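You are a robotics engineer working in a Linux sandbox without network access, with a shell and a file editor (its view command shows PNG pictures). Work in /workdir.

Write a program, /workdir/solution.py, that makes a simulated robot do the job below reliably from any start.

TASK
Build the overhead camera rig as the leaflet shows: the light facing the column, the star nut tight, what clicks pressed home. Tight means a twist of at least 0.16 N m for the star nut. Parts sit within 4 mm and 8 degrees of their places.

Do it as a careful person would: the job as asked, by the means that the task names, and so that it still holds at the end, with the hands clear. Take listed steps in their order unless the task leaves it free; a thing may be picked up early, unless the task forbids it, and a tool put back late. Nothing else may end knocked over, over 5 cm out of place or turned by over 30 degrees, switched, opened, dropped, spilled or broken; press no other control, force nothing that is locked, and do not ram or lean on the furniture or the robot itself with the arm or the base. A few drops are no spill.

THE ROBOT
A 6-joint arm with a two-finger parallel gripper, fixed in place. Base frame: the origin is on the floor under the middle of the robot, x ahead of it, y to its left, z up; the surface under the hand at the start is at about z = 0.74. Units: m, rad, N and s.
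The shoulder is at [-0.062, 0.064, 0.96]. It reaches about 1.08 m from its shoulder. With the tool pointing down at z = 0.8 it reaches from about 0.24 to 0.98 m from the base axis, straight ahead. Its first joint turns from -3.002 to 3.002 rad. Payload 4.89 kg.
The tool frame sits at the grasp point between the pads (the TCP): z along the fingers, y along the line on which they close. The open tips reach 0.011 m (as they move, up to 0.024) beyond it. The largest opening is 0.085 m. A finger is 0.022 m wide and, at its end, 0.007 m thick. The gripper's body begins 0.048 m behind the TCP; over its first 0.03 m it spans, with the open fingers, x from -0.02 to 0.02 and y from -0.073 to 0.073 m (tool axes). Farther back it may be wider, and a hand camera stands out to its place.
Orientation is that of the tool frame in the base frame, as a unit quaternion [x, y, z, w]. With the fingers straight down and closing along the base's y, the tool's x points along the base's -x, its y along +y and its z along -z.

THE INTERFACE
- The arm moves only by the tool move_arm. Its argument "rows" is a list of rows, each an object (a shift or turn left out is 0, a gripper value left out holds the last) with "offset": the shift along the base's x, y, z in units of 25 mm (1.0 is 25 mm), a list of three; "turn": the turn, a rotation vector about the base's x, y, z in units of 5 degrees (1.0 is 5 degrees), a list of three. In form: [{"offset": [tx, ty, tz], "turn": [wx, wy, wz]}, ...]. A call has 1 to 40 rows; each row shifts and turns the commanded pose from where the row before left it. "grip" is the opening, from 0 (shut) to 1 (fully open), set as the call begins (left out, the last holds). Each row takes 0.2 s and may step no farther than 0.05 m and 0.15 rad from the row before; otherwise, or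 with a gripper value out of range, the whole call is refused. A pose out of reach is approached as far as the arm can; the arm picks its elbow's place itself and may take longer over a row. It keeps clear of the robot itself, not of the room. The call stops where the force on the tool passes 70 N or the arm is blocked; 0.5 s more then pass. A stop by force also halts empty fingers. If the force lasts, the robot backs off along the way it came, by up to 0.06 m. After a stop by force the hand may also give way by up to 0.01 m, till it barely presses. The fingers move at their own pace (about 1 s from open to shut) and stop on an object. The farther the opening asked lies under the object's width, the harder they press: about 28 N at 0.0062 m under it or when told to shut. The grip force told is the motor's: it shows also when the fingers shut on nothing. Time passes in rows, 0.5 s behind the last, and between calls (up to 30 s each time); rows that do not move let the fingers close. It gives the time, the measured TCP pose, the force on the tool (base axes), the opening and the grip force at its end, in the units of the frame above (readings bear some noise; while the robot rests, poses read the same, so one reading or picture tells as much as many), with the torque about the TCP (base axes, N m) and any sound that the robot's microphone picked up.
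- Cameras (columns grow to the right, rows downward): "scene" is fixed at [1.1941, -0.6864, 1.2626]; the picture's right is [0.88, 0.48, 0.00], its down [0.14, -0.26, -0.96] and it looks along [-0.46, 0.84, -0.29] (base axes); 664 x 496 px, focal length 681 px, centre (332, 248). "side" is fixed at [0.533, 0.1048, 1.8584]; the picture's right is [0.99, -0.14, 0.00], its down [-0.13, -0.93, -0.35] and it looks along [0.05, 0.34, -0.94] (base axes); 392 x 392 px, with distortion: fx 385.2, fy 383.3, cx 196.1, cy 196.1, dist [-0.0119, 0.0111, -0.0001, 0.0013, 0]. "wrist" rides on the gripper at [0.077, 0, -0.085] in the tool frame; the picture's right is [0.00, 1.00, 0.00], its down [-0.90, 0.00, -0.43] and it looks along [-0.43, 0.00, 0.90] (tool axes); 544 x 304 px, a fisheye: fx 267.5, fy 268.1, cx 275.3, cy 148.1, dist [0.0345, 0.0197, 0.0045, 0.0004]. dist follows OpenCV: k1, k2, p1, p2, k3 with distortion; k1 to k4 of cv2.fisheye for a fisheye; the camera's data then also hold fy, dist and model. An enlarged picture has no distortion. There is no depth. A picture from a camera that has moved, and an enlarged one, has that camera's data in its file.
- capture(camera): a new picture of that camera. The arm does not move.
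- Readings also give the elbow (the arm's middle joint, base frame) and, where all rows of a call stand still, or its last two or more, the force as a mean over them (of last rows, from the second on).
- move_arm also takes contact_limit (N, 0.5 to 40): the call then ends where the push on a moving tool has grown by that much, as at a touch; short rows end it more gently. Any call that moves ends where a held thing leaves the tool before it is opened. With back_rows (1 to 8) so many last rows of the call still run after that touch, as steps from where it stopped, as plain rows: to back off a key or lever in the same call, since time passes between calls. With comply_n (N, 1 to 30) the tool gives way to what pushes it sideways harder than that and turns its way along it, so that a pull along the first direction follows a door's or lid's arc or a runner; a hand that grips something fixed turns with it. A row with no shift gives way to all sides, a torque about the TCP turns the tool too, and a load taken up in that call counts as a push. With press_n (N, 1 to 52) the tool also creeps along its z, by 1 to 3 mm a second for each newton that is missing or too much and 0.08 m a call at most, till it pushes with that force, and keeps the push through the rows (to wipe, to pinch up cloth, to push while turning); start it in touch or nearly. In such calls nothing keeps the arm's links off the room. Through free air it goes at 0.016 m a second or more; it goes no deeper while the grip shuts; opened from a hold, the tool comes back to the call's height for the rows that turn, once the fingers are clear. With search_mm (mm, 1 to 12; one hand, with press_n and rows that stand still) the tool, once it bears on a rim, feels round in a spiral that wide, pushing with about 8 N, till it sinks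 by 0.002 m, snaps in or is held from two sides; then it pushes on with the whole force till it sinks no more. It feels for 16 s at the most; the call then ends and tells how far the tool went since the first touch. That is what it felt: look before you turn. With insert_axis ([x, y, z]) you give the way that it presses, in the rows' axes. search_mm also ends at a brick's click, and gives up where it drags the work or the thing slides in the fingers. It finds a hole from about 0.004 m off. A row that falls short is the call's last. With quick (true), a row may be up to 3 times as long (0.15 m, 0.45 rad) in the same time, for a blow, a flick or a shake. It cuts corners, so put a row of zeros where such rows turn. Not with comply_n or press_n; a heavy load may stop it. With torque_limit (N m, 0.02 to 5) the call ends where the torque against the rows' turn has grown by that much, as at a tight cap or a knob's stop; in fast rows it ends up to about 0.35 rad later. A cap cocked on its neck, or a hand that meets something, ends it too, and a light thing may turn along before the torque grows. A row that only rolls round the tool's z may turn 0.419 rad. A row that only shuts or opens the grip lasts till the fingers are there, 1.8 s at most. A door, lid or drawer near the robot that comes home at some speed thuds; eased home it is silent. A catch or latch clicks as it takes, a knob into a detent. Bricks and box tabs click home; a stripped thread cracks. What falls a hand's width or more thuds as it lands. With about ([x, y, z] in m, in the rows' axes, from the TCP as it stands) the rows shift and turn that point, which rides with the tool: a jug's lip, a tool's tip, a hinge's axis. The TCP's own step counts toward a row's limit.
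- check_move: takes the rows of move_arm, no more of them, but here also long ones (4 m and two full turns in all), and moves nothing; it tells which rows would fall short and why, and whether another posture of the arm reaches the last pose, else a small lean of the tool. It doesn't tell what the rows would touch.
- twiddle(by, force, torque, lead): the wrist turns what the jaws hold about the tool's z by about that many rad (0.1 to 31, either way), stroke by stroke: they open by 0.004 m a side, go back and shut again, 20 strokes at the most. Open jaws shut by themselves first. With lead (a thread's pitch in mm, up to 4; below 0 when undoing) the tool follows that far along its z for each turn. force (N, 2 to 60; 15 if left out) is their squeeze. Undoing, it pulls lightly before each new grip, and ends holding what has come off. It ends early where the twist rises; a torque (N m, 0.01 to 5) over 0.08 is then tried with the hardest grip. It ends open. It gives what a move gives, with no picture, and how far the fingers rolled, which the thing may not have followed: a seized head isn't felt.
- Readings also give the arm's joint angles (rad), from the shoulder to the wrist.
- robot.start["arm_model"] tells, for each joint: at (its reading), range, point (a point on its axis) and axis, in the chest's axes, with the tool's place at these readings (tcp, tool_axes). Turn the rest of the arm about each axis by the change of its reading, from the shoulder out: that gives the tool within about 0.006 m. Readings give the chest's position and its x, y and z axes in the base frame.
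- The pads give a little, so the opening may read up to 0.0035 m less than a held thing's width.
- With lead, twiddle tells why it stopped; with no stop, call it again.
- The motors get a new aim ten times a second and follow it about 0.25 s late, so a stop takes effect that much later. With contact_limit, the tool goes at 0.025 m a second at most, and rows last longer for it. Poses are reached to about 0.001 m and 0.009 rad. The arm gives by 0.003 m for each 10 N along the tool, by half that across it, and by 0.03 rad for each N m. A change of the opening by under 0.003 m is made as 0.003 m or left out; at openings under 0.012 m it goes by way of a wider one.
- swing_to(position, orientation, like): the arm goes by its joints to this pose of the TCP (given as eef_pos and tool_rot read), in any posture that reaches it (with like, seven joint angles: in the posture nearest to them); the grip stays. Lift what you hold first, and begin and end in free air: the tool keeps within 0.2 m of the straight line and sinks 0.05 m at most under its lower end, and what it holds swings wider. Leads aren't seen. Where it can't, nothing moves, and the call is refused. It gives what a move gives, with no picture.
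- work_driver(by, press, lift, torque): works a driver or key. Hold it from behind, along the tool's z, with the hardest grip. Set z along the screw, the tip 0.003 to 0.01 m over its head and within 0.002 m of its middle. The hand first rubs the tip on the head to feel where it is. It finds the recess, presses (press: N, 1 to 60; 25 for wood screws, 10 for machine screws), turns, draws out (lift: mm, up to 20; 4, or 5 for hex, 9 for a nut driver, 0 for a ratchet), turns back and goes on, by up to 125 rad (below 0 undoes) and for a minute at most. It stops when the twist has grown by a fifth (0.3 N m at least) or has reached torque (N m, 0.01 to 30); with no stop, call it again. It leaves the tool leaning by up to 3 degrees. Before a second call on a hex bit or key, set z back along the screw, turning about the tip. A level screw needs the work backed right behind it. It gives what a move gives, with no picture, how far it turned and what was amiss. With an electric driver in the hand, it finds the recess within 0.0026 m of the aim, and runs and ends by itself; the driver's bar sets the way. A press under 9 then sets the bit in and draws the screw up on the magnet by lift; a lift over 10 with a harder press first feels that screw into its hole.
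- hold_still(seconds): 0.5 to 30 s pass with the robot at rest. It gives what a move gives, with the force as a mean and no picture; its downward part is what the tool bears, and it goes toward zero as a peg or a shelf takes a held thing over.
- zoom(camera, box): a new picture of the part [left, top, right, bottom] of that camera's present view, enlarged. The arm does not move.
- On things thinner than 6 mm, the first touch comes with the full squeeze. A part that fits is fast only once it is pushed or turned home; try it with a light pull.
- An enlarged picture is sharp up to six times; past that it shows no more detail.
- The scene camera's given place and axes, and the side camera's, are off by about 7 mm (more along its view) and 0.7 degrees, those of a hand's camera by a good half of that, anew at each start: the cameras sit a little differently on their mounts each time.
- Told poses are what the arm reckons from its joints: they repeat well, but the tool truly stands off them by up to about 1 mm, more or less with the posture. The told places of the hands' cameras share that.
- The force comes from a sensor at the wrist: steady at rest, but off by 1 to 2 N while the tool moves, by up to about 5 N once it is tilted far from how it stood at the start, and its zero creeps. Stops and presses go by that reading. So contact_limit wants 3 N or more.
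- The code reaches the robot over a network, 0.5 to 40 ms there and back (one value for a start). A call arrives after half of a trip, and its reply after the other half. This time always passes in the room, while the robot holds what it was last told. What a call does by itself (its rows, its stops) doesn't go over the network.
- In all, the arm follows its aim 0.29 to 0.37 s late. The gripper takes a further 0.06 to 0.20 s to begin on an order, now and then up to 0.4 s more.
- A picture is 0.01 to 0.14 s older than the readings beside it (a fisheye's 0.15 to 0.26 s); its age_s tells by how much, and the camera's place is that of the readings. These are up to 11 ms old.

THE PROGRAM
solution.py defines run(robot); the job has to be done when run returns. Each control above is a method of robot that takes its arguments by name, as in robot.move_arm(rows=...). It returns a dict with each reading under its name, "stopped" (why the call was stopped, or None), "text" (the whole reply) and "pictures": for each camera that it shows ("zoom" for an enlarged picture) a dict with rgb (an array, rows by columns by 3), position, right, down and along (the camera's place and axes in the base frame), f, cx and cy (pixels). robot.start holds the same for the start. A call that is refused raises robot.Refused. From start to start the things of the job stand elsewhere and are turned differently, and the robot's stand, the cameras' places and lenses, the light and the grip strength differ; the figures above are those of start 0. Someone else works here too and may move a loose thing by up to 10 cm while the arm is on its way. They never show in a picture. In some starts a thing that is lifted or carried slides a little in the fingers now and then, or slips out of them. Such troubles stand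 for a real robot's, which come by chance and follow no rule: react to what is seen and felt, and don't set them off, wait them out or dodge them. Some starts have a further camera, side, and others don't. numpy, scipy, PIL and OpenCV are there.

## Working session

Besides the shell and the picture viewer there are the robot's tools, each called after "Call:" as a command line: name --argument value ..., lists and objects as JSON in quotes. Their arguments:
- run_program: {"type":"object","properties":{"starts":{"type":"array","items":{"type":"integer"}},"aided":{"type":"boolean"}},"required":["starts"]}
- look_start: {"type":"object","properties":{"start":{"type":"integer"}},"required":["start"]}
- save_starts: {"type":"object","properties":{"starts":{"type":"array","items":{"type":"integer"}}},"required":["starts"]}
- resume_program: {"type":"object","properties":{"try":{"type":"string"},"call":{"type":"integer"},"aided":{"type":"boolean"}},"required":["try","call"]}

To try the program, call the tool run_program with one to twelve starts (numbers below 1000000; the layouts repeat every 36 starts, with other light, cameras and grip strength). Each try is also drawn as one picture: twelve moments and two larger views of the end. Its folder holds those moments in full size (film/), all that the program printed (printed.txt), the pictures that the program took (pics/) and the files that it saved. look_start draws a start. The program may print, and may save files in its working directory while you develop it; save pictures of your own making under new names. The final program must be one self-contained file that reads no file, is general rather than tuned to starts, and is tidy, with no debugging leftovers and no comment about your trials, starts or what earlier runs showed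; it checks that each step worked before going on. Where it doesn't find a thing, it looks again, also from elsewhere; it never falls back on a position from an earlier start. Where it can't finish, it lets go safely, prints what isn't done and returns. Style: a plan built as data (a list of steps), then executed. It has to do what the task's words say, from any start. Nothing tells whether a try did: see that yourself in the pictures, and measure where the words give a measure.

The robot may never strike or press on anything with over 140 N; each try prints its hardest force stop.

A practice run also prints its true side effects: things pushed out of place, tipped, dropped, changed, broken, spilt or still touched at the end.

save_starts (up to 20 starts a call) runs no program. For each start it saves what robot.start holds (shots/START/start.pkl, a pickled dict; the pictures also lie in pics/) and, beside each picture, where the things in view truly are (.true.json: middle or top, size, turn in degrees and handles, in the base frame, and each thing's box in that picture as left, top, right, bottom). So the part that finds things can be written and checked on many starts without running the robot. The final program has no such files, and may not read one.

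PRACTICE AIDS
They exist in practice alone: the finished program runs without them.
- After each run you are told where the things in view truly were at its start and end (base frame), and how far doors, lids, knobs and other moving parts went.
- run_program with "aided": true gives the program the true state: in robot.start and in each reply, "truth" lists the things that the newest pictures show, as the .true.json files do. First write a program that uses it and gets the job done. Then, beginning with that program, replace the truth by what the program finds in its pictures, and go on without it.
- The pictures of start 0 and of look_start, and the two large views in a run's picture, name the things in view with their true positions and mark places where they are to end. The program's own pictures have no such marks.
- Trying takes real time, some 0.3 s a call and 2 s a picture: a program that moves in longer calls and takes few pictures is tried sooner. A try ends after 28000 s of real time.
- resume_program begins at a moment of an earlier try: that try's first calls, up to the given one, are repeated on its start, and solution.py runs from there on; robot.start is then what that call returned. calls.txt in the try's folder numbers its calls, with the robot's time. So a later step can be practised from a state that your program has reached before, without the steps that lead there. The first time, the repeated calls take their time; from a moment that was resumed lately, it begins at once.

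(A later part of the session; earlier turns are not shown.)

```bash
cd /workdir && cat dev/g_bench.py dev/h_plan.py
```

```text
# ---------------------------------------------------------------- what is where

class Bench:
    """The table's frame and the latest pose of every part."""

    def __init__(self, table, base):
        self.table, self.base, self.poses, self.rig = table, base, {}, [STAND]

    def seat(self, step):
        """The pose at which the step's part belongs."""
        return self.poses[step.onto] @ pose(None, np.array(step.at) * MM)

    def at_seat(self, part, T=None):
        """Whether the part, as noted or at pose T, is in its seat or on top of it."""
        step, T = STEP_FOR[part], self.poses.get(part) if T is None else T
        if T is None or step.onto not in self.rig:
            return False
        x, y, z = part.middle(inv(self.seat(step)) @ T) - part.centre
        return np.hypot(x, y) < 0.025 and -0.02 < z < step.depth * MM + 0.02

    def room(self, margin=0):
        """Table tops; then wall, leaflet with its ledge, the neighbours' things and the pedestal, with a margin."""
        tops = (Solids.box((-2, -0.32, -0.06), (2, 0.1, 0)) + Solids.box((-2, -0.9, -0.06), (-0.485, 0, 0))
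                + Solids.box((0.485, -0.9, -0.06), (2, 0, 0)))
        around = (Solids.box((-2, 0.027, -1), (2, 1, 2)) + Solids.box((-0.24, -0.026, 0.147), (0.24, 0.1, 0.17))
                  + Solids.box((-0.235, -0.002, -0.16), (0.235, 0.05, 0.17)).at(shifted(turned(X, -6), (0, 0, 0.31)))
                  + Solids.box((-2, -0.9, 0), (-0.65, 0.1, 0.3)) + Solids.box((0.63, -0.9, 0), (2, 0.1, 0.3)))
        return (tops + around.grown(margin)).at(self.table) + Solids.box(self.base - (0.2, 0.2, 1), self.base + (0.14, 0.2, -0.14))

    def things(self, without=(), margin=0):
        """The parts as solids; the loose ones with a margin."""
        return sum((part.solids.at(T).grown(margin * (part in LOOSE and part not in self.rig))
                    for part, T in self.poses.items() if part not in without), Solids())

    def obstacles(self, *without):
        return self.room(4 * MM) + self.things(without, 1.5 * MM)

    def hiders(self, *without):
        return self.room() + sum((part.core.at(T) for part, T in self.poses.items() if part not in without), Solids())

    def floor(self, points):
        """The points set down on whatever bears the parts: table, boards or stand."""
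        bearers, points = self.things(without=LOOSE), points * (1, 1, 0) + TABLE_HEIGHT * Z
        heights = [height * (bearers.distance(points + (height - MM) * Z) < 0) for height in (8 * MM, 18 * MM)]
        return points + np.maximum(*heights)[..., None] * Z

    def feet(self, step=0.007, near=None, within=np.inf):
        """Points where something may rest."""
        points = carry(self.table, grid(np.arange(-0.62, 0.62, step), np.arange(-0.36, 0.02, step), [0]))
        return self.floor(points if near is None else points[np.linalg.norm((points - near)[:, :2], axis=1) < within])

    def resting_places(self, part, near, keep_out):
        """For each way in which the part can lie: two level places, well apart, with the most room around them."""
        spots = grid(np.arange(-0.42, 0.43, 0.015), np.arange(-0.25, -0.07, 0.012), [0])
        feet, world = self.floor(carry(self.table, spots)), self.obstacles(part) + keep_out
        others = np.concatenate([carry(T, other.hull) for other, T in self.poses.items() if other is not part]) - feet[:, None]
        room = np.linalg.norm(others[..., :2], axis=-1) + 2 * np.maximum(0.025 - others[..., 2], 0) + (others[..., 2] < 3 * MM)
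        merit = np.minimum(room.min(axis=1), np.minimum(0.02 - 0.7 * spots[:, 1], 0.12)) - 0.05 * np.linalg.norm(feet - near, axis=1)
        for rest in part.rests:
            for degrees in range(0, 360 // part.turns if abs(rest[2, 2]) > 0.99 else 360, 45):
                T = part.laid(self.table[:3, :3] @ spin(Z, np.radians(degrees)) @ rest, np.zeros(3))
                hull = carry(T, part.hull[::4])
                support = self.floor(feet[:, None] + hull * min(1 + 8 * MM / part.radius, 0.09 / part.radius))
                clear = world.distance(feet[:, None] + hull + 8 * MM * Z, 0.01).min(axis=1) > 7 * MM
                inside = spots[:, 1] + (hull @ self.table[:3, 1]).min() > -0.275
                worth = np.where(clear & inside & (np.ptp(support[..., 2], axis=1) < MM), merit, -1)
                for _ in range(2):
                    if worth.max() > -1:
                        yield shifted(T, feet[worth.argmax()])
                        worth[np.linalg.norm(feet - feet[worth.argmax()], axis=1) < 0.12] = -1

    def likelihood(self, part, fit):
        """A fit's quality, lessened if the part would hover, sink into something or share room with another."""
        if self.at_seat(part, fit.pose):
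            return fit.quality
        hull = carry(fit.pose, part.hull)
        gap = self.hiders(part).distance(hull).min()
        shared = (self.things(without=[part, *BOARDS]).distance(hull) < 2 * MM).mean()
        usual = any(abs(fit.pose[2, :3] @ rest[2]) > 0.9 for rest in part.rests[:1])
        return fit.quality * (1 - 0.4 * ramp(abs(gap), 3 * MM, 8 * MM)) * ramp(shared, 0.6, 0.25) * (1 if usual else 0.85)

    def identify(self, parts, views, feet, rng, wrong=()):
        """Finds these parts in the views, the surest first, but not at poses known to be wrong."""
        for part in parts:
            self.poses.pop(part, None)
        fits = [(part, fit) for part in parts for fit in search(part, views, feet, rng, self.hiders())
                if not any(part is other and part.differ(fit.pose, T)[0] < 0.012 for other, T in wrong)]
        while fits:
            scores = [self.likelihood(part, fit) for part, fit in fits]
            if max(scores) < 0.25:
                break
            found, fit = fits[np.argmax(scores)]
            self.poses[found] = found.righted(fit.pose)
            fits = [(part, fit) for part, fit in fits if part is not found]

    def built_on(self, base):
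        """A part of the rig and all that it bears."""
        members = [base]
        for step in PLAN:
            if step.onto in members and step.part in self.poses and (step.part in self.rig or self.at_seat(step.part)):
                members.append(step.part)
        return members

    def move(self, base, T):
        """Notes a new pose of a part of the rig; what is built on it goes with it."""
        change = T @ np.linalg.inv(self.poses[base])
        self.poses.update({member: change @ self.poses[member] for member in self.built_on(base)})


# ---------------------------------------------------------------- grasps

SIDE_GAP, LIFT = 3 * MM, 0.025
Holds = namedtuple('Holds', 'poses widths backs costs firm')  # poses: of the tool in the part's frame; backs: lengths of approach
Reach = namedtuple('Reach', 'costs poses')  # for each hold: its cost at some place, and the best of its equals


def run_up(part, holds, widths):
    """How far the tool has to draw back from each hold for its fingers to be clear of the part."""
    points = carry(inv(holds), part.hull)
    nearest = np.where(np.abs(points[..., 0]) < 0.03, points[..., 2], 1).min(axis=-1)
    return np.clip(tip_reach(widths) - nearest + 0.016, 0.035, 0.09)


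@cache
def holds_of(part):
    """The ways to hold a part, its symmetry left out."""
    groups = []
    for rank, (middle, axis, width) in enumerate([*part.holds, *part.spares]):
        width, around = width * MM, 360 // part.turns if axis is Z else 360 if part.turns == 1 else 181
        lean, sign, depth = grid(np.radians(np.arange(0, around, 15)), [1, -1], np.array([2, 6, 10, 15]) * MM).T
        z, y = spin(axis, lean) @ (-X if axis is Z else -Z), sign[:, None] * axis
        holds = pose(np.stack([np.cross(y, z), y, z], axis=-1), np.multiply(middle, MM) + z * (depth - tip_reach(width))[:, None])
        body = (part.solids.distance(carry(holds, HAND_BALLS[:, :3])) - HAND_BALLS[:, 3]).min(axis=1)
        free = (body > 5 * MM) & (finger_gap(holds, width + 4 * SIDE_GAP, part.solids) > 1.5 * MM)
        firm = np.full(len(holds), rank < len(part.holds))
        costs = np.where(firm, 0.3 * rank, 2) + ((depth - 15 * MM) / (10 * MM)) ** 2
        groups.append([column[free] for column in (holds, np.full(len(holds), width), run_up(part, holds, width), costs, firm)])
    return Holds(*map(np.concatenate, zip(*groups)))


def access(hand, tools, width, back, rise, world, least=0.5 * MM):
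    """The cost of each tool pose at which to take or leave something, with room to draw back open and to rise shut."""
    costs, which = np.full(len(tools), np.inf), np.flatnonzero(tools[:, 2, 2] < 0.1)
    usable, q = hand.postures(tools[which])
    which, opening, backward = which[usable], width + 2 * SIDE_GAP, -tools[:, :3, 2] * np.reshape(back, (-1, 1))
    gap, slack = np.ones(len(q)), np.ones(len(q))
    for share, lift, fingers in ((0, 0, opening), (0, 0, width), (1, 0, opening), (0.4, 0, opening), (0, rise, width)):
        if not len(q):
            return costs
        there = shifted(tools[which], share * backward[which] + lift * Z)
        posture = hand.arm.joints(there)
        slack = np.where(np.abs(posture - q).max(axis=1) < 0.8, np.minimum(slack, hand.arm.slack(posture)), -1)
        body = hand.arm.gap(np.where(slack[:, None] > 0, posture, q), world)
        gap = np.minimum(gap, np.minimum(finger_gap(there, fingers, world), body / 2))
        keep = (gap > least) & (slack > 0)
        which, q, gap, slack = which[keep], q[keep], gap[keep], slack[keep]
    lean = angle_between(tools[which, :3, 2], -Z)
    costs[which] = 2.5 * ramp(gap, 6 * MM, 0) ** 2 + 2 * ramp(slack, 0.25, 0) + 0.6 * lean ** 2 + 0.05 * hand.effort(q)
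    return costs


def reach(hand, part, T, rise, world):
    """How well each of the part's holds can be used on the part at pose T."""
    holds = holds_of(part)
    equals = part.symmetries[None] @ holds.poses[:, None]
    costs = np.full(equals.shape[:2], np.inf)
    for width in np.unique(holds.widths):
        group = holds.widths == width
        tools, backs = T @ equals[group].reshape(-1, 4, 4), np.repeat(holds.backs[group], part.turns)
        costs[group] = access(hand, tools, width, backs, rise, world).reshape(-1, part.turns)
    best = np.arange(len(costs)), costs.argmin(axis=1)
    return Reach(costs[best] + holds.costs / 2, equals[best])


def fingertips_on(spot, leans):
    """Tool poses, leaning by these degrees, in which the lowest edge of the shut finger tips lies on a spot."""
    heading, lean, roll = np.radians(grid(np.arange(0, 360, 30), leans, np.arange(0, 360, 90))).T
    rot = spin(Z, heading) @ spin(Y, np.pi - lean) @ spin(Z, roll)
    edge = unit(-rot[:, 2] * (1, 1, 0)) * (10 * MM, 6 * MM, 0) + tip_reach(0) * Z
    return pose(rot, spot - np.einsum('nij,nj->ni', rot, edge))


# ---------------------------------------------------------------- the plan

# at: where the part's origin ends on the part that takes it (mm); depth: how far it goes in (mm); weight: the part's (N);
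# force: the hardest push (N); lean: of that push toward the column (rad); clicks: it is heard going home; twist: N m
Step = namedtuple('Step', 'part onto at depth weight force lean clicks twist', defaults=[0, False, 0])
PLAN = [
    Step(BLACK_COLUMN, STAND, at=(-95, 0, 18), depth=26, weight=1.2, force=36, clicks=True),
    Step(SILVER_COLUMN, BLACK_COLUMN, at=(0, 0, 95), depth=21, weight=1.0, force=36, clicks=True),
    Step(BOOM, SILVER_COLUMN, at=(0, 0, 65), depth=35, weight=1.6, force=14),
    Step(NUT, SILVER_COLUMN, at=(0, 0, 85), depth=15, weight=0.2, force=36, twist=0.28),
    Step(WEIGHT, BOOM, at=(-66, 0, 14), depth=40, weight=3.9, force=10),
    Step(CAMERA, BOOM, at=(120, 0, -10.5), depth=24.5, weight=1.6, force=8),
    Step(BATTERY, CAMERA, at=(0, 0, 58.5), depth=5, weight=0.5, force=34, lean=0.36, clicks=True),
    Step(MICROPHONE, BOOM, at=(57, 0, 14), depth=13, weight=0.8, force=34, clicks=True),
    Step(WINDSCREEN, MICROPHONE, at=(0, 0, 40), depth=20, weight=0.1, force=6),
    Step(LIGHT, STAND, at=(95, 55, 18), depth=16, weight=0.6, force=36, clicks=True),
]
STEP_FOR = {step.part: step for step in PLAN}
HOVER, PITCH, THREAD, REGRASP = 0.01, 1 * MM, 7.4 * MM, 2.0
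Transfer = namedtuple('Transfer', 'cost hold width back stopover')  # stopover: where to set the part down, if not at its seat


def unfit(step):
    """Infinite for the holds with which the step cannot be done; what is screwed on has to be held along its axis."""
    holds = holds_of(step.part)
    return np.where(holds.firm & ((holds.poses[:, 2, 2] < -0.99) | (not step.twist)), 0, np.inf)


def seat_costs(hand, bench, step):
    """The cost of each hold for putting the step's part in place."""
    return unfit(step) + reach(hand, step.part, bench.seat(step), step.depth * MM + HOVER, bench.obstacles(step.part)).costs


def stopovers(hand, bench, part, near, keep_out=Solids()):
    """Poses in which the part may be set down, and for each the costs of the holds; it should not be left to roll."""
    poses, world = list(bench.resting_places(part, near, keep_out)), bench.obstacles(part)
    costs = [reach(hand, part, T, LIFT, world).costs + 0.8 * (part.turns > 4 and abs(T[2, 2]) < 0.99) for T in poses]
    return poses, np.reshape(costs, (len(poses), len(holds_of(part).costs)))


def plan_transfer(hand, bench, part, final=None, keep_out=Solids(), whim=0.0):
    """How to take a part next: for its seat, given the holds' final costs, directly or by stopovers; else just to set it aside."""
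    holds, T = holds_of(part), bench.poses[part]
    here = reach(hand, part, T, LIFT, bench.obstacles(part))
    first = here.costs + whim * hand.rng.random(len(here.costs))
    totals, places = [first + (np.inf if final is None else final)], [None]
    if totals[0].min() > first.min() + REGRASP + (0 if final is None else final.min()) or 2 + REGRASP < totals[0].min():
        poses, costs = stopovers(hand, bench, part, part.middle(T), keep_out)
        onward = np.zeros(len(poses))
        if final is not None and poses:
            onward = (costs + final).min(axis=1)
            hops = np.array([(costs + row).min(axis=1) for row in costs]) + REGRASP
            for _ in range(3):
                onward = np.minimum(onward, (hops + onward).min(axis=1))
        totals, places = totals + list(first + costs + onward[:, None] + REGRASP), places + poses
    place, k = np.unravel_index(np.argmin(totals), np.shape(totals))
    return Transfer(totals[place][k], here.poses[k], holds.widths[k], holds.backs[k], places[place])


def plan_hold(hand, bench, part, rise=0, extra=0):
    """How to take hold of a part that stays where it is, or nearly."""
    holds, here = holds_of(part), reach(hand, part, bench.poses[part], rise, bench.obstacles(part))
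    k = np.argmin(here.costs + extra)
    if (here.costs + extra)[k] == np.inf:
        raise Setback(f'there is no way to take hold of the {part.name}')
    return Transfer(here.costs[k], here.poses[k], holds.widths[k], holds.backs[k], None)


def plan_regrip(hand, bench, step):
    """How to take hold of a part that is in its seat, to go on with its step."""
    return plan_hold(hand, bench, step.part, 4 * MM, unfit(step))


def plan_drag(hand, bench, part):
    """How to draw a part with the finger tips to where it can be taken: the tool's pose on it, and the shift."""
    T, world = bench.poses[part], bench.obstacles(part)
    hull, middle, options = carry(T, part.hull), part.middle(T), []
    for shift in np.concatenate([spin(Z, np.arange(12) * np.pi / 6)[..., 0] * length for length in (0.04, 0.07, 0.11)]):
        gaps = world.distance(hull + 3 * MM * Z + np.linspace(0, shift, 8)[:, None]).min(axis=1)
        if gaps.min() > min(gaps[0], 0) - MM and carry(inv(bench.table), hull + shift)[:, 1].min() > -0.29:
            costs = np.sort(reach(hand, part, shifted(T, shift), LIFT, world).costs)
            if costs[0] < np.inf:
                options.append((np.minimum(costs[:8], 8).mean() + 15 * np.linalg.norm(shift), shift))
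    tops = carry(T, part.skin[part.normals @ T[2, :3] > 0.85])
    tops = tops[np.argsort(np.linalg.norm((tops - middle)[:, :2], axis=1))][:60:4]
    for _, shift in sorted(options, key=lambda option: option[0])[:4] if len(tops) else ():
        tools = np.concatenate([fingertips_on(top, [0, 15, 30, 45]) for top in tops])
        costs = (access(hand, shifted(tools, 7 * MM * Z), 0, 0, LIFT, bench.obstacles())
                 + access(hand, shifted(tools, shift + 7 * MM * Z), 0, 0, LIFT, world)
                 + 150 * np.repeat(np.linalg.norm((tops - middle)[:, :2], axis=1), len(tools) // len(tops)))
        if costs.min() < np.inf:
            return tools[costs.argmin()], shift
    raise Setback(f'there is no way to take the {part.name}')


def awkwardness(hand, bench, stand, bound):
    """How hard the remaining steps would be with the stand at this pose; infinite once it passes the bound."""
    trial = copy(bench)
    trial.poses = {part: T for part, T in bench.poses.items() if part in bench.rig + BOARDS}
    trial.move(STAND, stand)
    steps, total = [step for step in PLAN if step.part not in bench.rig], 0
    for step in steps:
        trial.poses[step.part] = seat = trial.seat(step)
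        way = np.concatenate([carry(shifted(seat, rise * Z), step.part.hull) for rise in (0, step.depth * MM + HOVER)])
        total += 6 * ramp(bench.room().distance(way).min(), 12 * MM, 0) ** 2
    for step in steps[::-1]:
        if total < bound:
            total += max(seat_costs(hand, trial, step).min() - 1, 0)
        del trial.poses[step.part]
    return total if total < bound else np.inf


def between(A, B, shares):
    """Poses on the straight way from A to B."""
    return pose(spin(rotvec(B[:3, :3] @ A[:3, :3].T), shares) @ A[:3, :3], A[:3, 3] + np.outer(shares, B[:3, 3] - A[:3, 3]))


def plan_shift(hand, bench):
    """The least shift of the stand that leaves room to build, if one is needed: its goal, what it sweeps, the parts in its way."""
    now, table = bench.poses[STAND], bench.table
    best, shift = awkwardness(hand, bench, now, np.inf), None
    moves = grid(np.array([0, -25, 25]) * MM, np.arange(0, -0.121, -0.015), np.radians([0, -14, 14, -28, 28, -45, 45, -70, 70]))
    prices = 1.5 + 20 * np.hypot(moves[:, 0], moves[:, 1]) + 3 * np.abs(moves[:, 2])
    picks = reach(hand, STAND, now, 0, bench.obstacles(STAND)).costs
    fixed = bench.room() + bench.things(without=LOOSE + [STAND])
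    outline = STAND.points[STAND.points[:, 2] < 2 * MM][::3] + 5 * MM * Z
    for k in np.argsort(prices)[1:]:
        if prices[k] >= best:
            break
        goal = shifted(pose(spin(Z, moves[k, 2]) @ now[:3, :3], now[:3, 3]), table[:3, :3] @ (*moves[k, :2], 0))
        way = between(now, goal, np.linspace(0, 1, 9))
        gaps = fixed.distance(carry(way, outline)).min(axis=1)
        if (inv(table) @ goal)[1, 3] < -0.25 or gaps.min() < min(gaps[0] - MM, 3 * MM):
            continue
        swept = sum((STAND.solids.at(T) for T in way), Solids())
        blockers = [part for part, T in bench.poses.items()
                    if part in LOOSE and part not in bench.rig and swept.distance(carry(T, part.hull)).min() < 4 * MM]
        price = prices[k] + REGRASP * len(blockers)
        total = price + awkwardness(hand, bench, goal, best - price)
        if total < best and (picks + reach(hand, STAND, goal, 0, bench.obstacles(*bench.rig, *blockers)).costs).min() < np.inf:
            best, shift = total, (goal, swept, blockers)
    return shift
```

```bash
cd /workdir && cat dev/d_parts.py; cat dev/log.py dev/lg.sh
```

```text
# ---------------------------------------------------------------- the parts

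COLOURS = BLACK, SLATE, METAL, WHITE, RED, BLUE, YELLOW, PINE, TEAK = range(1, 10)
UPRIGHT, INVERTED = np.eye(3), spin(X, np.pi)
ON_FRONT, ON_BACK, ON_SIDE = spin(Y, -np.pi / 2), spin(Y, np.pi / 2), spin(X, np.pi / 2)


def sphere_points(count):
    z = 1 - (2 * np.arange(count) + 1) / count
    turn = np.arange(count) * np.pi * (3 - np.sqrt(5))
    return np.c_[np.sqrt(1 - z * z) * np.cos(turn), np.sqrt(1 - z * z) * np.sin(turn), z]


def spread(weights, count):
    """Indices of `count` items, picked evenly by weight."""
    total = np.cumsum(weights)
    return np.searchsorted(total, (np.arange(count) + 0.5) / count * total[-1])


class Part:
    """A thing's shape in its own frame, z up as assembled.

    turns: how many equal turns about z leave it the same; rests: the ways it can lie;
    holds: (middle in mm, closing axis, width in mm) of the places where the pads may take it, the best first;
    spares: more of them, good enough to move it but not to seat it;
    reversible: it looks the same either way up; squashed: for a soft part, its shape with the pads pressing along x.
    """
    DIRECTIONS = sphere_points(400)
    SKETCH_EDGES, SKETCH_SKIN = 48, 24

    def __init__(self, name, pieces, turns=1, rests=(UPRIGHT,), holds=(), spares=(), spacing=1.5, reversible=False, squashed=None):
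        self.name, self.turns, self.rests, self.holds, self.spares = name, turns, rests, holds, spares
        self.reversible, self.squashed = reversible, squashed
        self.symmetries = pose(spin(Z, np.arange(turns) * 2 * np.pi / turns))
        bodies = [piece for piece in pieces if piece.colour]
        self.solids = sum((piece.solid for piece in bodies), Solids())
        self.core = sum((piece.core for piece in bodies), Solids())
        self.corners = np.concatenate([piece.rings.reshape(-1, 3) for piece in bodies])
        self.centre = (self.corners.min(axis=0) + self.corners.max(axis=0)) / 2
        self.radius = np.linalg.norm(self.corners - self.centre, axis=1).max()
        self._sample_edges(np.concatenate([piece.edges for piece in pieces]), spacing * MM)
        self._sample_skin(bodies, sum((piece.gap for piece in pieces), Solids()))
        self.hull = np.concatenate([self.skin[::6], self.corners[::1 + len(self.corners) // 100]])
        self.sketched = np.zeros(len(self.DIRECTIONS), bool)
        self.sketch_points = np.zeros((len(self.DIRECTIONS), 2 * self.SKETCH_EDGES + self.SKETCH_SKIN, 3), np.float32)
        self.sketch_colours = np.zeros((len(self.DIRECTIONS), self.SKETCH_SKIN), int)

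    def _sample_edges(self, edges, spacing):
        lengths = np.linalg.norm(edges[:, 1] - edges[:, 0], axis=1)
        total = np.cumsum(lengths)
        along = np.arange(spacing / 2, total[-1], spacing)
        which = np.searchsorted(total, along)
        start, end, self.left, self.right, self.lift, self.bright = edges[which].transpose(1, 0, 2)
        self.tangents = unit(end - start)
        self.points = end - self.tangents * (total[which] - along)[:, None]
        self.creased = ((self.left * self.right).sum(axis=1) < 0.87) | self.bright.any(axis=1)

    def _sample_skin(self, bodies, gaps):
        meshes = [piece.triangles() for piece in bodies]
        colours = np.repeat([piece.colour for piece in bodies], [len(mesh) for mesh in meshes])
        mesh = np.concatenate(meshes)
        areas = np.cross(mesh[:, 1] - mesh[:, 0], mesh[:, 2] - mesh[:, 0])
        which = spread(np.linalg.norm(areas, axis=1), 600)
        points = np.einsum('ni,nij->nj', np.random.default_rng(0).dirichlet([1, 1, 1], len(which)), mesh[which])
        normals = unit(areas[which])
        bare = (self.core.distance(points + normals * MM) > 0) & (gaps.distance(points) > 0)
        self.skin, self.normals, self.colours = points[bare], normals[bare], colours[which][bare]

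    def seen_edges(self, eye):
        """Indices of the edge points that show from the eye, and which of them lie on the outline."""
        sight = eye - self.points
        left, right = (sight * self.left).sum(axis=1) > 0, (sight * self.right).sum(axis=1) > 0
        seen = np.flatnonzero((left != right) | (left & self.creased))
        seen = seen[~self.core.hide(self.points[seen] + self.lift[seen] / 2, eye)]
        return seen, (left != right)[seen] | self.bright[seen].any(axis=1)

    def seen_skin(self, eye):
        """Indices of the surface points that show from the eye, and how squarely they face it."""
        facing = (unit(eye - self.skin) * self.normals).sum(axis=1)
        seen = np.flatnonzero(facing > 0.05)
        seen = seen[~self.core.hide(self.skin[seen] + self.normals[seen] * MM, eye)]
        return seen, facing[seen]

    def sketches(self, eyes):
        """For each eye: edge points, the same moved along their edges, surface points; and the latter's colours."""
        nearest = (unit(eyes - self.centre) @ self.DIRECTIONS.T).argmax(axis=1)
        for k in np.unique(nearest[~self.sketched[nearest]]):
            eye = self.centre + self.DIRECTIONS[k] * max(0.35, 2 * self.radius)
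            seen, outline = self.seen_edges(eye)
            length = np.linalg.norm(np.cross(self.tangents[seen], self.DIRECTIONS[k]), axis=1)
            edges = seen[spread(length * np.where(outline, 1, 0.4), self.SKETCH_EDGES)]
            seen, facing = self.seen_skin(eye)
            skin = seen[spread(facing, self.SKETCH_SKIN)]
            self.sketch_points[k] = np.r_[self.points[edges], self.points[edges] + self.tangents[edges] * MM, self.skin[skin]]
            self.sketch_colours[k], self.sketched[k] = self.colours[skin], True
        return self.sketch_points[nearest], self.sketch_colours[nearest]

    def laid(self, rot, foot):
        """Poses with these rotations whose middle is over `foot` and whose lowest point is level with it."""
        at = foot - rot @ self.centre
        at[..., 2] = foot[..., 2] - (rot[..., 2, :] @ self.hull.T).min(axis=-1)
        return pose(rot, at)

    def middle(self, T):
        return carry(T, self.centre[None])[..., 0, :]

    def righted(self, T):
        """For a part that is the same either way up, the pose in which it is upright."""
        return T @ pose(INVERTED, self.centre - INVERTED @ self.centre) if self.reversible and T[2, 2] < 0 else T

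    def aligned(self, T, other):
        """Of the poses in which the part looks as at T, the one turned most like the other pose."""
        if self.turns == ROUND:
            return pose(frame(T[:3, 2], other[:3, 0]), T[:3, 3])
        equals = T @ self.symmetries
        return equals[(equals[:, :3, 0] @ other[:3, 0]).argmax()]

    def differ(self, A, B):
        """How far two poses are apart in place and in turn, the part's symmetry allowed for."""
        turn = Rotation.from_matrix(A[:3, :3].T @ B[:3, :3] @ self.symmetries[:, :3, :3]).magnitude().min()
        return np.linalg.norm(self.middle(A) - self.middle(B)), angle_between(A[:3, 2], B[:3, 2]) if self.turns == ROUND else turn


def socket(colour, outline, hole, bottom, top, bevel, at):
    return [Piece(colour, outline, straight(bottom, top, 0, 0.5), at), Mouth(hole, top, bevel, at)]


def foam(outline):
    return [Piece(BLUE, outline, straight(0, 21.1)), Piece(BLUE, outline, [(0, 21.7), (0, 31), (7.3, 40)]),
            Mouth(disc(16.6), 0, 2, way=-1)]


ROUND, TABLE_HEIGHT = 24, 0.74
TABLE = Part('table', [Piece(TEAK, oblong(970, 340), straight(-2, 0), (0, -150))], spacing=6)
COLUMN_BOARD = Part('column board', [Piece(PINE, oblong(250, 240), straight(0, 8, 0, 0.5))]
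                    + socket(PINE, oblong(35, 35), oblong(25, 25), 8, 16, 0, (-50, 80))
                    + socket(PINE, oblong(35, 35), oblong(25, 25), 8, 16, 0, (50, 80)), spacing=3)
CAMERA_BOARD = Part('camera board', [Piece(PINE, oblong(240, 240), straight(0, 8, 0, 0.5))]
                    + socket(PINE, disc(44), disc(34), 8, 16, 0, (-63, 79))
                    + socket(PINE, oblong(27, 27), oblong(17, 17), 8, 16, 0, (66, 79)), spacing=3)
STAND = Part('stand', [Piece(SLATE, oblong(260, 180), straight(0, 18, 0.6, 0.6)), Line(oblong(95.5, 71.5), 18, 1.7, (25, 0))]
             + socket(BLACK, oblong(36.8, 36.8), oblong(22.7, 22.7), 18, 44, 2, (-95, 0))
             + socket(BLACK, oblong(28.8, 28.8), oblong(14.7, 14.7), 18, 34, 2, (95, 55)),
             holds=[(at, axis, width) for at, width in (((-95, 0, 35), 36.8), ((95, 55, 29), 28.8)) for axis in (X, Y)], spacing=2)
BLACK_COLUMN = Part('black column', [Piece(BLACK, oblong(22, 22), straight(0, 95)),
                                     Piece(METAL, oblong(15, 15), straight(95, 116, 0, 2))],
                    4, (UPRIGHT, ON_SIDE), [(76 * Z, X, 22), (58 * Z, X, 22)])
SILVER_COLUMN = Part('silver column', [Piece(METAL, oblong(22, 22), straight(0, 65)), Mouth(oblong(15.7, 15.7), 0, 2, way=-1),
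                                       Piece(METAL, oblong(15, 15), straight(65, 85, 0, 2)),
                                       Piece(METAL, disc(5.7), straight(85, 100, 0, 1))],
                     4, (UPRIGHT, ON_SIDE), [(48 * Z, X, 22), (34 * Z, X, 22)])
BOOM = Part('boom', [Piece(RED, oblong(32, 32), straight(0, 19.6)), Mouth(oblong(15.8, 15.8), 20),
                     Piece(RED, oblong(70, 24), straight(0, 13.6), (-51, 0)),
                     Piece(RED, oblong(72, 24), straight(0, 13.6), (52, 0)),
                     Piece(METAL, disc(10), straight(14, 54, 0, 1.2), (-66, 0)),
                     Piece(METAL, disc(8), straight(14, 27, 0, 1.2), (57, 0)),
                     Piece(RED, disc(68), straight(0, 13.6), (120, 0)), Mouth(disc(32.4), 14, 2.5, (120, 0)),
                     Piece(RED, oblong(24, 4), straight(14, 22), (120, 25)),
                     Piece(RED, oblong(24, 4), straight(14, 22), (120, -25))],
            1, (UPRIGHT, ON_SIDE, ON_SIDE.T, INVERTED), [(10 * Z, Y, 32), ((33, 0, 7), Y, 24)],
            [((-66, 0, 40), X, 10)] + [((57, 0, 22), axis, 8) for axis in (X, unit(X + Y), unit(X - Y), Y)], spacing=2)
NUT = Part('star nut', [Piece(BLACK, disc(34, lobe=1.15), straight(7.4, 20, 0, 1.5)), Piece(BLACK, disc(18), straight(0, 7.4)),
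                        Mouth(disc(6.3), 20), Mouth(disc(6), 0, 1, way=-1)],
           6, (UPRIGHT, INVERTED, spin(X, 0.8)), [(14 * Z, Y, 33), (10 * Z, Z, 20)], [(14 * Z, X, 34)], spacing=1)
WEIGHT = Part('counterweight', [Piece(METAL, disc(48), straight(0, 28, 1, 1)), Mouth(disc(10.6), 28, 2),
                                Mouth(disc(10.6), 0, 2, way=-1)],
              ROUND, (UPRIGHT, ON_SIDE), [(15 * Z, X, 47.5), (14 * Z, Z, 28)], reversible=True)
CAMERA = Part('camera', [Piece(BLACK, oblong(53.7, 43.7, 2.7), rounded(24.5, 58.5, 2.7)), Piece(BLACK, disc(31.7), straight(0, 24.5, 1.5))]
              + [Piece(BLACK, rail(44, 15.4, 20, degrees), straight(58.5, 63.5, 0, 2)) for degrees in (0, 180)]
              + [Piece(BLACK, rail(24, 21.4, 25, degrees), straight(58.5, 63.5, 0, 2)) for degrees in (90, 270)],
              2, (UPRIGHT, ON_SIDE, ON_FRONT, INVERTED), [(43 * Z, X, 54), (45 * Z, Y, 44), (31.5 * Z, Z, 60)])
BATTERY = Part('battery', [Piece(YELLOW, oblong(42, 30), straight(0, 22, 0, 1))],
               2, (UPRIGHT, ON_SIDE, ON_FRONT), [(14 * Z, Y, 30), (14 * Z, X, 42), (11 * Z, Z, 22)], spacing=1, reversible=True)
MICROPHONE = Part('microphone', [Piece(METAL, disc(22), straight(0, 40, 0.6, 0.6)), Piece(BLACK, disc(16), straight(40, 60, 0, 2)),
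                                 Mouth(disc(8.3), 0, 2, way=-1)],
                  ROUND, (ON_SIDE, UPRIGHT, INVERTED), [(27 * Z, X, 22), (20 * Z, X, 22), (30 * Z, Z, 60)], spacing=1)
WINDSCREEN = Part('windscreen', foam(disc(36)), ROUND, (UPRIGHT, ON_SIDE, INVERTED), [(19 * Z, X, 36)], [(20 * Z, Z, 40)],
                  squashed=Part('windscreen', foam(oval(32.4, 36))))
LIGHT = Part('light', [Piece(WHITE, oblong(20, 56, 3), rounded(45, 85, 3)), Piece(BLACK, oblong(14, 14), straight(0, 45))],
             1, (ON_FRONT, UPRIGHT, ON_SIDE, INVERTED, ON_BACK), [(65 * Z, X, 20), (65 * Z, Y, 56), (31 * Z, Y, 14), (31 * Z, X, 14)])
BOARDS = [COLUMN_BOARD, CAMERA_BOARD]
LOOSE = [BOOM, WINDSCREEN, BATTERY, LIGHT, CAMERA, BLACK_COLUMN, WEIGHT, MICROPHONE, NUT, SILVER_COLUMN]


_LOG=[];_PICS=[];_FITS=[];_T=[0];_TRUTH={}
def _say(*a): _LOG.append(f'{_T[0]:6.1f} '+' '.join(str(x) for x in a))
np.set_printoptions(precision=2,suppress=True,linewidth=200)
_fu=Scout.follow_up
def _follow(self,base,views):
    g=self.bench.poses[base];_quiet[0]+=1
    try: r=_fu(self,base,views)
    finally: _quiet[0]-=1
    T=self.bench.poses[base];f=refine(base,T,views,self.bench.hiders(base),FINE[-1:],leeway(.01,.01))
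    _say('   follow',base.name,r,(base.middle(T)-base.middle(g))/MM);return r
Scout.follow_up=_follow
class _Rb:
    def __init__(s,r): s.r=r;s.Refused=r.Refused;s.start=r.start;s.n=0
    def __getattr__(s,k):
        def f(**a):
            try: r=getattr(s.r,k)(**a)
            except s.r.Refused as e: _say('   REFUSED',k,str(e)[:200],_B[0].hand.q,np.delete(a.get('like',[0]*7),2));raise
            s.n+=1;_T[0]=r.get('time_s',_T[0])
            for t in r.get('truth') or []: _TRUTH[t['name']]=t
            extra=[l for l in r.get('text','').split('\n') if l.split(':')[0] not in('time_s','eef_pos','tool_rot','wrist_force','mean force','ft_torque','width','gripper_force','joint angles','elbow','chest position','chest axes','stopped') and not l.startswith(('joints allow','hardest press')) and not l.startswith('stopped in')]
            if k=='zoom' and 'heard' in r['text']: _say('   zoom heard')
            if k not in('zoom','capture') and (extra or r['stopped'] or k not in('swing_to','hold_still')):
                _say(f'   #{s.n}',k,{x:(np.round(v,3).tolist() if x!='rows' else len(v)) for x,v in a.items() if x not in('like','orientation','position','insert_axis')},np.array(r['eef_pos'])*1000,'F',np.array(r['wrist_force']),'M',r['ft_torque'],'w',r['width'],r['gripper_force'],(r['stopped'] or '').split('; the comm')[0],' | '.join(extra)[:300])
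            return r
        return f
_view_init=View.__init__
def _vi(self,picture,eye,opening):
    _view_init(self,picture,eye,opening);self.id=len(_PICS)
    _PICS.append(dict(pic={**picture,'rgb':cv2.imencode('.png',picture['rgb'])[1]},opening=opening,t=_T[0],truth=dict(_TRUTH)))
View.__init__=_vi
_refine=refine;_quiet=[0]
def refine(part,guess,views,hiders=Solids(),*a,**k):
    f=_refine(part,guess,views,hiders,*a,**k)
    if not _quiet[0]:
        d=f.pose@inv(guess)
        _say('  fit',len(_FITS),part.name,[v.id for v in views],f'q={f.quality:.2f} n={f.shown:.0f} moved',(part.middle(f.pose)-part.middle(guess))/MM,np.degrees(rotvec(d[:3,:3])),'at',part.middle(f.pose)/MM,f'tilt {np.degrees(angle_between(f.pose[:3,2],Z)):.1f}')
        _FITS.append(dict(part=part.name,guess=guess,pose=f.pose,views=[v.id for v in views],q=f.quality,hiders=(hiders.poses,hiders.halves,hiders.rounds),error=views[0].eye.error))
    return f
def _hush(fn):
    def g(*a,**k):
        _quiet[0]+=1
        try: return fn(*a,**k)
        finally: _quiet[0]-=1
    return g
search=_hush(search);sift=_hush(sift);calibrate=_hush(calibrate)
def _trace(cls,name):
    fn=getattr(cls,name)
    def g(self,*a,**k):
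        x=a[0] if a else None;x=getattr(x,'part',x)
        _say('>',name,getattr(x,'name',''),f'#{_R[0].n}')
        try: r=fn(self,*a,**k)
        except Setback as e: _say('! Setback in',name,e);raise
        if name in('sits','measure_seat'): _say('  ',name,r,*([np.array(self.misfit(a[0],self.bench.poses[a[0].part]))*(1e3,1e3,57.3,57.3)] if name=='sits' else []))
        elif name=='identify': _say('   poses',{p.name[:4]:(p.middle(T)/MM).round().astype(int).tolist() for p,T in self.poses.items()})
        elif name in('lower','press'): _say('   height',round(self.height(a[0])/MM,1),self.hand.clicks,self.hand.pops)
        return r
    setattr(cls,name,g)
for _n in 'drag leave take set_down line_up lower press tamp secure screw set_aside clear_for advance review'.split(): _trace(Builder,_n)
for _n in 'explore look_around locate measure_stand measure_seat sits'.split(): _trace(Scout,_n)
_pt=plan_transfer
def plan_transfer(hand,bench,part,*a,**k):
    r=_pt(hand,bench,part,*a,**k)
    _say('   transfer',part.name,round(r.cost,2),'w',r.width,'z',r.hold[:3,2],'at',r.hold[:3,3]/MM,'stop',None if r.stopover is None else ((inv(bench.table)@r.stopover)[:3,3]/MM,r.stopover[2,:3]));return r
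_ps=plan_shift
def plan_shift(hand,bench):
    r=_ps(hand,bench)
    if r: d=inv(bench.table)@r[0];e=inv(bench.table)@bench.poses[STAND];_say('   shift',e[:2,3]/MM,np.degrees(np.arctan2(e[1,0],e[0,0])).round(),'->',d[:2,3]/MM,np.degrees(np.arctan2(d[1,0],d[0,0])).round(),[p.name for p in r[2]])
    return r
_lv=light_vote
def light_vote(*a): r=_lv(*a);_say('   light vote',round(r,2));return r
_cl=Scout.check_load
def _check(self,*a):
    g=self.hand.load.grip;_quiet[0]+=1
    try: v=_cl(self,*a)
    finally: _quiet[0]-=1
    h=self.hand;refine(h.load.part,h.tool@h.load.grip,[v],self.bench.hiders(),FINE[-1:],leeway(.01,.01))
    _say('   load',round(h.pull,1),'N moved',(h.load.part.middle(h.load.grip)-h.load.part.middle(g))/MM,np.degrees(rotvec(h.load.grip[:3,:3]@g[:3,:3].T)));return v
Scout.check_load=_check
_trace(Bench,'identify')
_run=run;_R=[];_B=[]
_binit=Builder.__init__
def _bi(self,robot): _B.append(self);_binit(self,robot)
Builder.__init__=_bi
_STATES=[];_STATE=None
_PARTS={p.name:p for p in LOOSE+BOARDS+[STAND]}
_pr=Builder.proceed
def _proceed(b):
    h=b.hand;st=b.__dict__.get('_restore',1) and _STATE
    if st:
        b._restore=0;P=_PARTS;b.bench.table=st['table'];b.bench.poses={P[k]:T for k,T in st['poses'].items()};b.bench.rig=[P[k] for k in st['rig']];b.fast={P[k] for k in st['fast']}
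        b.planned_for=st['planned'];h.load=st['load'] and Load(P[st['load'][0]],*st['load'][1:]);h.clicks,h.pops=st['clicks'];h.eye.mount,h.eye.error,h.eye.cast=st['eye'];h.rest();h.idle=st['idle'];h.rng.bit_generator.state=st['rng'];_R[0].n=st['call']+1
    _STATES.append(dict(call=_R[0].n,t=_T[0],table=b.bench.table,poses={p.name:T for p,T in b.bench.poses.items()},rig=[p.name for p in b.bench.rig],fast=[p.name for p in b.fast],planned=b.planned_for,
        load=h.load and (h.load.part.name,*h.load[1:]),clicks=(h.clicks,h.pops),eye=(h.eye.mount,h.eye.error,h.eye.cast),idle=h.idle,rng=h.rng.bit_generator.state,q=h.q,width=h.width,
        start={**_R[0].start,'pictures':{k:{**p,'rgb':p['rgb'].shape} for k,p in _R[0].start['pictures'].items()}}))
    _say('= state',len(_STATES)-1,'call',_R[0].n)
    return _pr(b)
Builder.proceed=_proceed
def run(robot):
    import traceback
    _R.append(_Rb(robot))
    if _STATE:
        s=_STATE['start'];_R[0].start={**s,'pictures':{k:{**p,'rgb':np.full(p['rgb'],128,np.uint8)} for k,p in s['pictures'].items()}}
    try: _run(_R[0])
    except SystemExit: pass
    except Exception: print(traceback.format_exc()[-900:])
    finally:
        b=_B[0];open('log.txt','w').write('\n'.join(_LOG)+'\n')
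        pickle.dump(dict(states=_STATES,pics=_PICS,fits=_FITS,mount=b.hand.eye.mount,error=b.hand.eye.error,cast=b.hand.eye.cast,table=b.bench.table,poses={p.name:T for p,T in b.bench.poses.items()},start={k:v for k,v in _R[0].start.items() if k!='pictures'}),open('log.pkl','wb'))
        print('cpu',round(time.process_time()))
#!/bin/bash
# lg.sh run_dir from_regex to_regex
sed -n "/$2/,/${3:-NOTHING}/p" $1/log.txt | sed 's/|* *hardest press.*//' | grep -v "'rows': 1, 'grip'\|> measure_seat\|measure_seat True\|> sits" | grep -v "\(swing_to\|hold_still\|move_arm {'rows': [0-9]*\(, 'contact_limit': \(8\|15\|6\)\)\?}\).* w [0-9.]* [0-9.]* *$" | sed "s/move_arm //; s/  */ /g; s/\[ /[/g; s/ \]/]/g; s/'//g; s/rows: //; s/stopped in row \([0-9]*\): the \(force\|torque\).*was asked/STOP\1/; s/stopped in row \([0-9]*\): the torque grew by the amount asked/TSTOP\1/; s/contact_limit/cl/; s/\.0* / /g; s/, /,/g" | cut -c1-${W:-200}
```

```bash
cd /workdir && grep -n "did not get hold" runs/033_start0/log.txt | head -3; n=$(grep -n "did not get hold of the light" runs/033_start0/log.txt | head -1 | cut -d: -f1); sed -n "$((n-45)),$((n+20))p" runs/033_start0/log.txt | sed "s/move_arm //; s/  */ /g; s/\[ /[/g; s/ \]/]/g; s/'//g" | cut -c1-220
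```

```text
601:1038.9 ! Setback in take the fingers did not get hold of the light
602:1038.9 ! Setback in advance the fingers did not get hold of the light
624:1079.6 ! Setback in take the fingers did not get hold of the light
 962.9 measure_seat True
 962.9 > locate light #610
 970.5 fit 114 light [108, 109] q=0.81 n=304 moved [0.06 1.1 -0.85] [-0.48 0.09 0.17] at [806.63 200.52 791.33] tilt 0.2
 970.5 fit 115 light [108, 109] q=0.78 n=305 moved [0.03 0.08 0.15] [-0.01 0. -0.01] at [806.65 200.59 791.48] tilt 0.2
 970.5 light vote -0.56
 970.5 transfer light 6.48 w 0.02 z [0. 0. -1.] at [0. 0. 73.87] stop (array([315., -214., 8.]), array([0., -0., 1.]))
 970.5 > take light #617
 977.1 #618 {rows: 1, grip: 0.4} [805.2 181.8 889.4] F [1.1 -0.6 0.1] M [0.11, 0.13, 0.01] w 0.034 0.1 
 981.3 fit 116 light [108, 109, 110] q=0.80 n=408 moved [-0.76 -1.41 0.01] [0.05 -0.05 -0.05] at [805.89 199.18 791.49] tilt 0.1
 981.3 fit 117 light [110] q=0.82 n=104 moved [-0.14 -0.07 0.33] [-0.06 -0.34 -0.07] at [805.74 199.11 791.82] tilt 0.3
 982.3 #622 {rows: 1} [806.3 199.4 865.5] F [0.8 -0.7 0.2] M [0.12, 0.11, 0.06] w 0.034 0.0 
 985.2 #623 {rows: 11, contact_limit: 6} [806.6 199.4 823.6] F [0.5 -0.5 0.3] M [0.09, 0.08, 0.05] w 0.034 0.0 
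 986.5 #624 {rows: 1, grip: 0.0} [806.5 199.4 823.6] F [0.8 0.1 0.3] M [0.04, 0.12, 0.05] w 0.02 28.1 
 988.3 #625 {rows: 6, contact_limit: 15} [806.1 199.7 848.2] F [0.7 -0.6 -1.] M [0.1, 0.07, 0.02] w 0.02 27.5 
 989.4 fit 118 light [111] q=0.64 n=59 moved [0. -0. 0.] [0. 0. -0.] at [805.27 199.49 815.91] tilt 0.5
 989.4 load 1.3 N moved [0.22 0.01 -0.13] [-0.05 -0.6 0.18]
 989.4 > set_down #627
 993.3 fit 119 light [112] q=0.64 n=59 moved [0. -0. 0.] [-0. 0. 0.] at [807.33 199.14 815.61] tilt 0.3
 993.3 load 0.5 N moved [0.6 -0.71 -0.38] [-0.33 -0.07 -0.32]
 994.8 #631 {rows: 3} [805.4 202.1 830.6] F [0.7 -0.8 -0.1] M [0.12, 0.09, 0.05] w 0.02 27.6 
 995.7 #632 {rows: 1} [806.2 200.9 830.3] F [0.6 -0.8 0.] M [0.14, 0.06, 0.04] w 0.02 28.0 
 998.4 #633 {rows: 15, contact_limit: 3} [805.7 200.6 823.7] F [0.9 -0.5 0.9] M [0.11, 0.1, 0.05] w 0.02 27.7 stopped in row 11: the force on the tool changed by as much as was asked 
 999.7 #634 {rows: 1, grip: 0.4} [805.7 200.5 823.7] F [0.6 -0.6 0.6] M [0.12, 0.06, 0.05] w 0.034 0.1 
1001.4 #635 {rows: 5} [805.5 201.5 874.8] F [0.7 -0.7 -0.2] M [0.1, 0.09, 0.03] w 0.034 0.1 
1001.4 = state 12 call 635
1001.4 > advance light #635
1001.4 > measure_seat light #635
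1003.0 #636 {rows: 1, grip: 1.0} [805.4 201.5 874.7] F [0.6 -0.8 0.4] M [0.14, 0.07, 0.02] w 0.0851 0.0 
1011.7 fit 120 stand [113, 114] q=0.61 n=402 moved [-0. 0. 0.] [-0. 0. -0.] at [625.18 474.91 762.38] tilt 0.2
1011.7 follow stand True [-0.38 -0.6 0.12]
1011.7 measure_seat True
1011.7 > locate light #644
1018.7 fit 121 light [115, 116] q=0.81 n=279 moved [-0.78 0.85 -0.85] [-0.27 0.08 -0.23] at [806.1 199.76 791.26] tilt 0.2
1018.7 fit 122 light [115, 116] q=0.80 n=296 moved [-0. 0.03 0.08] [-0.04 -0.09 -0.02] at [806.11 199.79 791.35] tilt 0.3
1018.7 light vote -0.61
1018.7 transfer light 4.35 w 0.014 z [0. 0.87 -0.5] at [0. -15.58 40.] stop None
1018.7 > take light #651
1024.3 #652 {rows: 1, grip: 0.329} [815. 212.6 889.1] F [1.1 -1.4 -0.1] M [0.2, 0.12, 0.04] w 0.0281 0.0 
1029.7 fit 123 light [115, 116, 117] q=0.81 n=415 moved [0.09 -0.23 0.39] [0.19 0.04 -0.01] at [806.2 199.56 791.74] tilt 0.2
1029.7 fit 124 light [117] q=0.81 n=118 moved [-0.01 -0.09 0.11] [0.36 0.05 -0.08] at [806.19 199.47 791.85] tilt 0.4
1030.7 #658 {rows: 1} [805.3 131.3 819.8] F [1.3 0.5 -0.9] M [0.09, 0.07, 0.18] w 0.0281 0.0 
1034.6 #659 {rows: 16, contact_limit: 6} [804.7 184.5 789.1] F [1.2 0.6 -0.8] M [0.09, 0.04, 0.17] w 0.0281 0.1 
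1035.9 #660 {rows: 1, grip: 0.0} [804.7 184.3 789.1] F [1. 0.7 -0.8] M [0.08, 0.05, 0.16] w 0.0196 28.3 
1037.0 #661 {rows: 1, grip: 0.329} [804.7 184.3 789.1] F [1.2 0.6 -0.7] M [0.09, 0.05, 0.17] w 0.0283 0.1 
1038.9 #662 {rows: 6} [803.8 123.9 823.8] F [1.2 1.2 -1.1] M [0.07, 0.07, 0.15] w 0.0283 0.1 
1038.9 ! Setback in take the fingers did not get hold of the light
1038.9 ! Setback in advance the fingers did not get hold of the light
1038.9 = state 13 call 662
1038.9 > advance light #662
1038.9 > measure_seat light #662
1040.6 #663 {rows: 1, grip: 1.0} [803.8 123.8 823.6] F [1.1 0.9 -1.1] M [0.11, 0.05, 0.13] w 0.0851 0.1 
1049.3 fit 125 stand [118, 119] q=0.47 n=366 moved [0. 0. 0.] [-0. 0. 0.] at [625.45 475.59 762.3] tilt 0.2
1049.3 follow stand True [0.27 0.67 -0.07]
1049.3 measure_seat True
1049.3 > locate light #671
1058.1 fit 126 light [120, 121] q=0.84 n=297 moved [0.33 0.89 -0.45] [-0.02 0.23 -0.06] at [806.53 200.45 791.29] tilt 0.0
1058.1 fit 127 light [120, 121] q=0.82 n=302 moved [0.02 0.11 0.21] [0.01 0.05 -0.01] at [806.56 200.55 791.49] tilt 0.1
1058.1 light vote 0.28
1058.1 transfer light 4.68 w 0.014 z [0. 0.87 -0.5] at [0. -15.58 40.] stop None
1058.1 > take light #679
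1065.0 #680 {rows: 1, grip: 0.329} [805.2 183.8 889.1] F [0.9 -1.1 0.3] M [0.17, 0.1, 0.03] w 0.0276 0.1 
1070.2 fit 128 light [120, 121, 122] q=0.83 n=420 moved [-0.92 -0.83 0.02] [0.1 -0.1 -0.03] at [805.64 199.72 791.51] tilt 0.1
1070.2 fit 129 light [122] q=0.80 n=118 moved [0.03 -0.24 0.28] [0.28 -0.13 -0.01] at [805.66 199.48 791.79] tilt 0.4
1071.2 #686 {rows: 1} [804.9 131. 819.3] F [0.9 0.6 -0.7] M [0.06, 0.04, 0.11] w 0.0276 0.0 
1075.1 #687 {rows: 16, contact_limit: 6} [804.7 184.6 788.5] F [1.2 0.3 -0.3] M [0.04, 0.06, 0.16] w 0.0276 0.1 
1076.4 #688 {rows: 1, grip: 0.0} [804.7 184.6 788.5] F [1.1 0. -0.6] M [0.09, 0.06, 0.16] w 0.0196 27.8 
```

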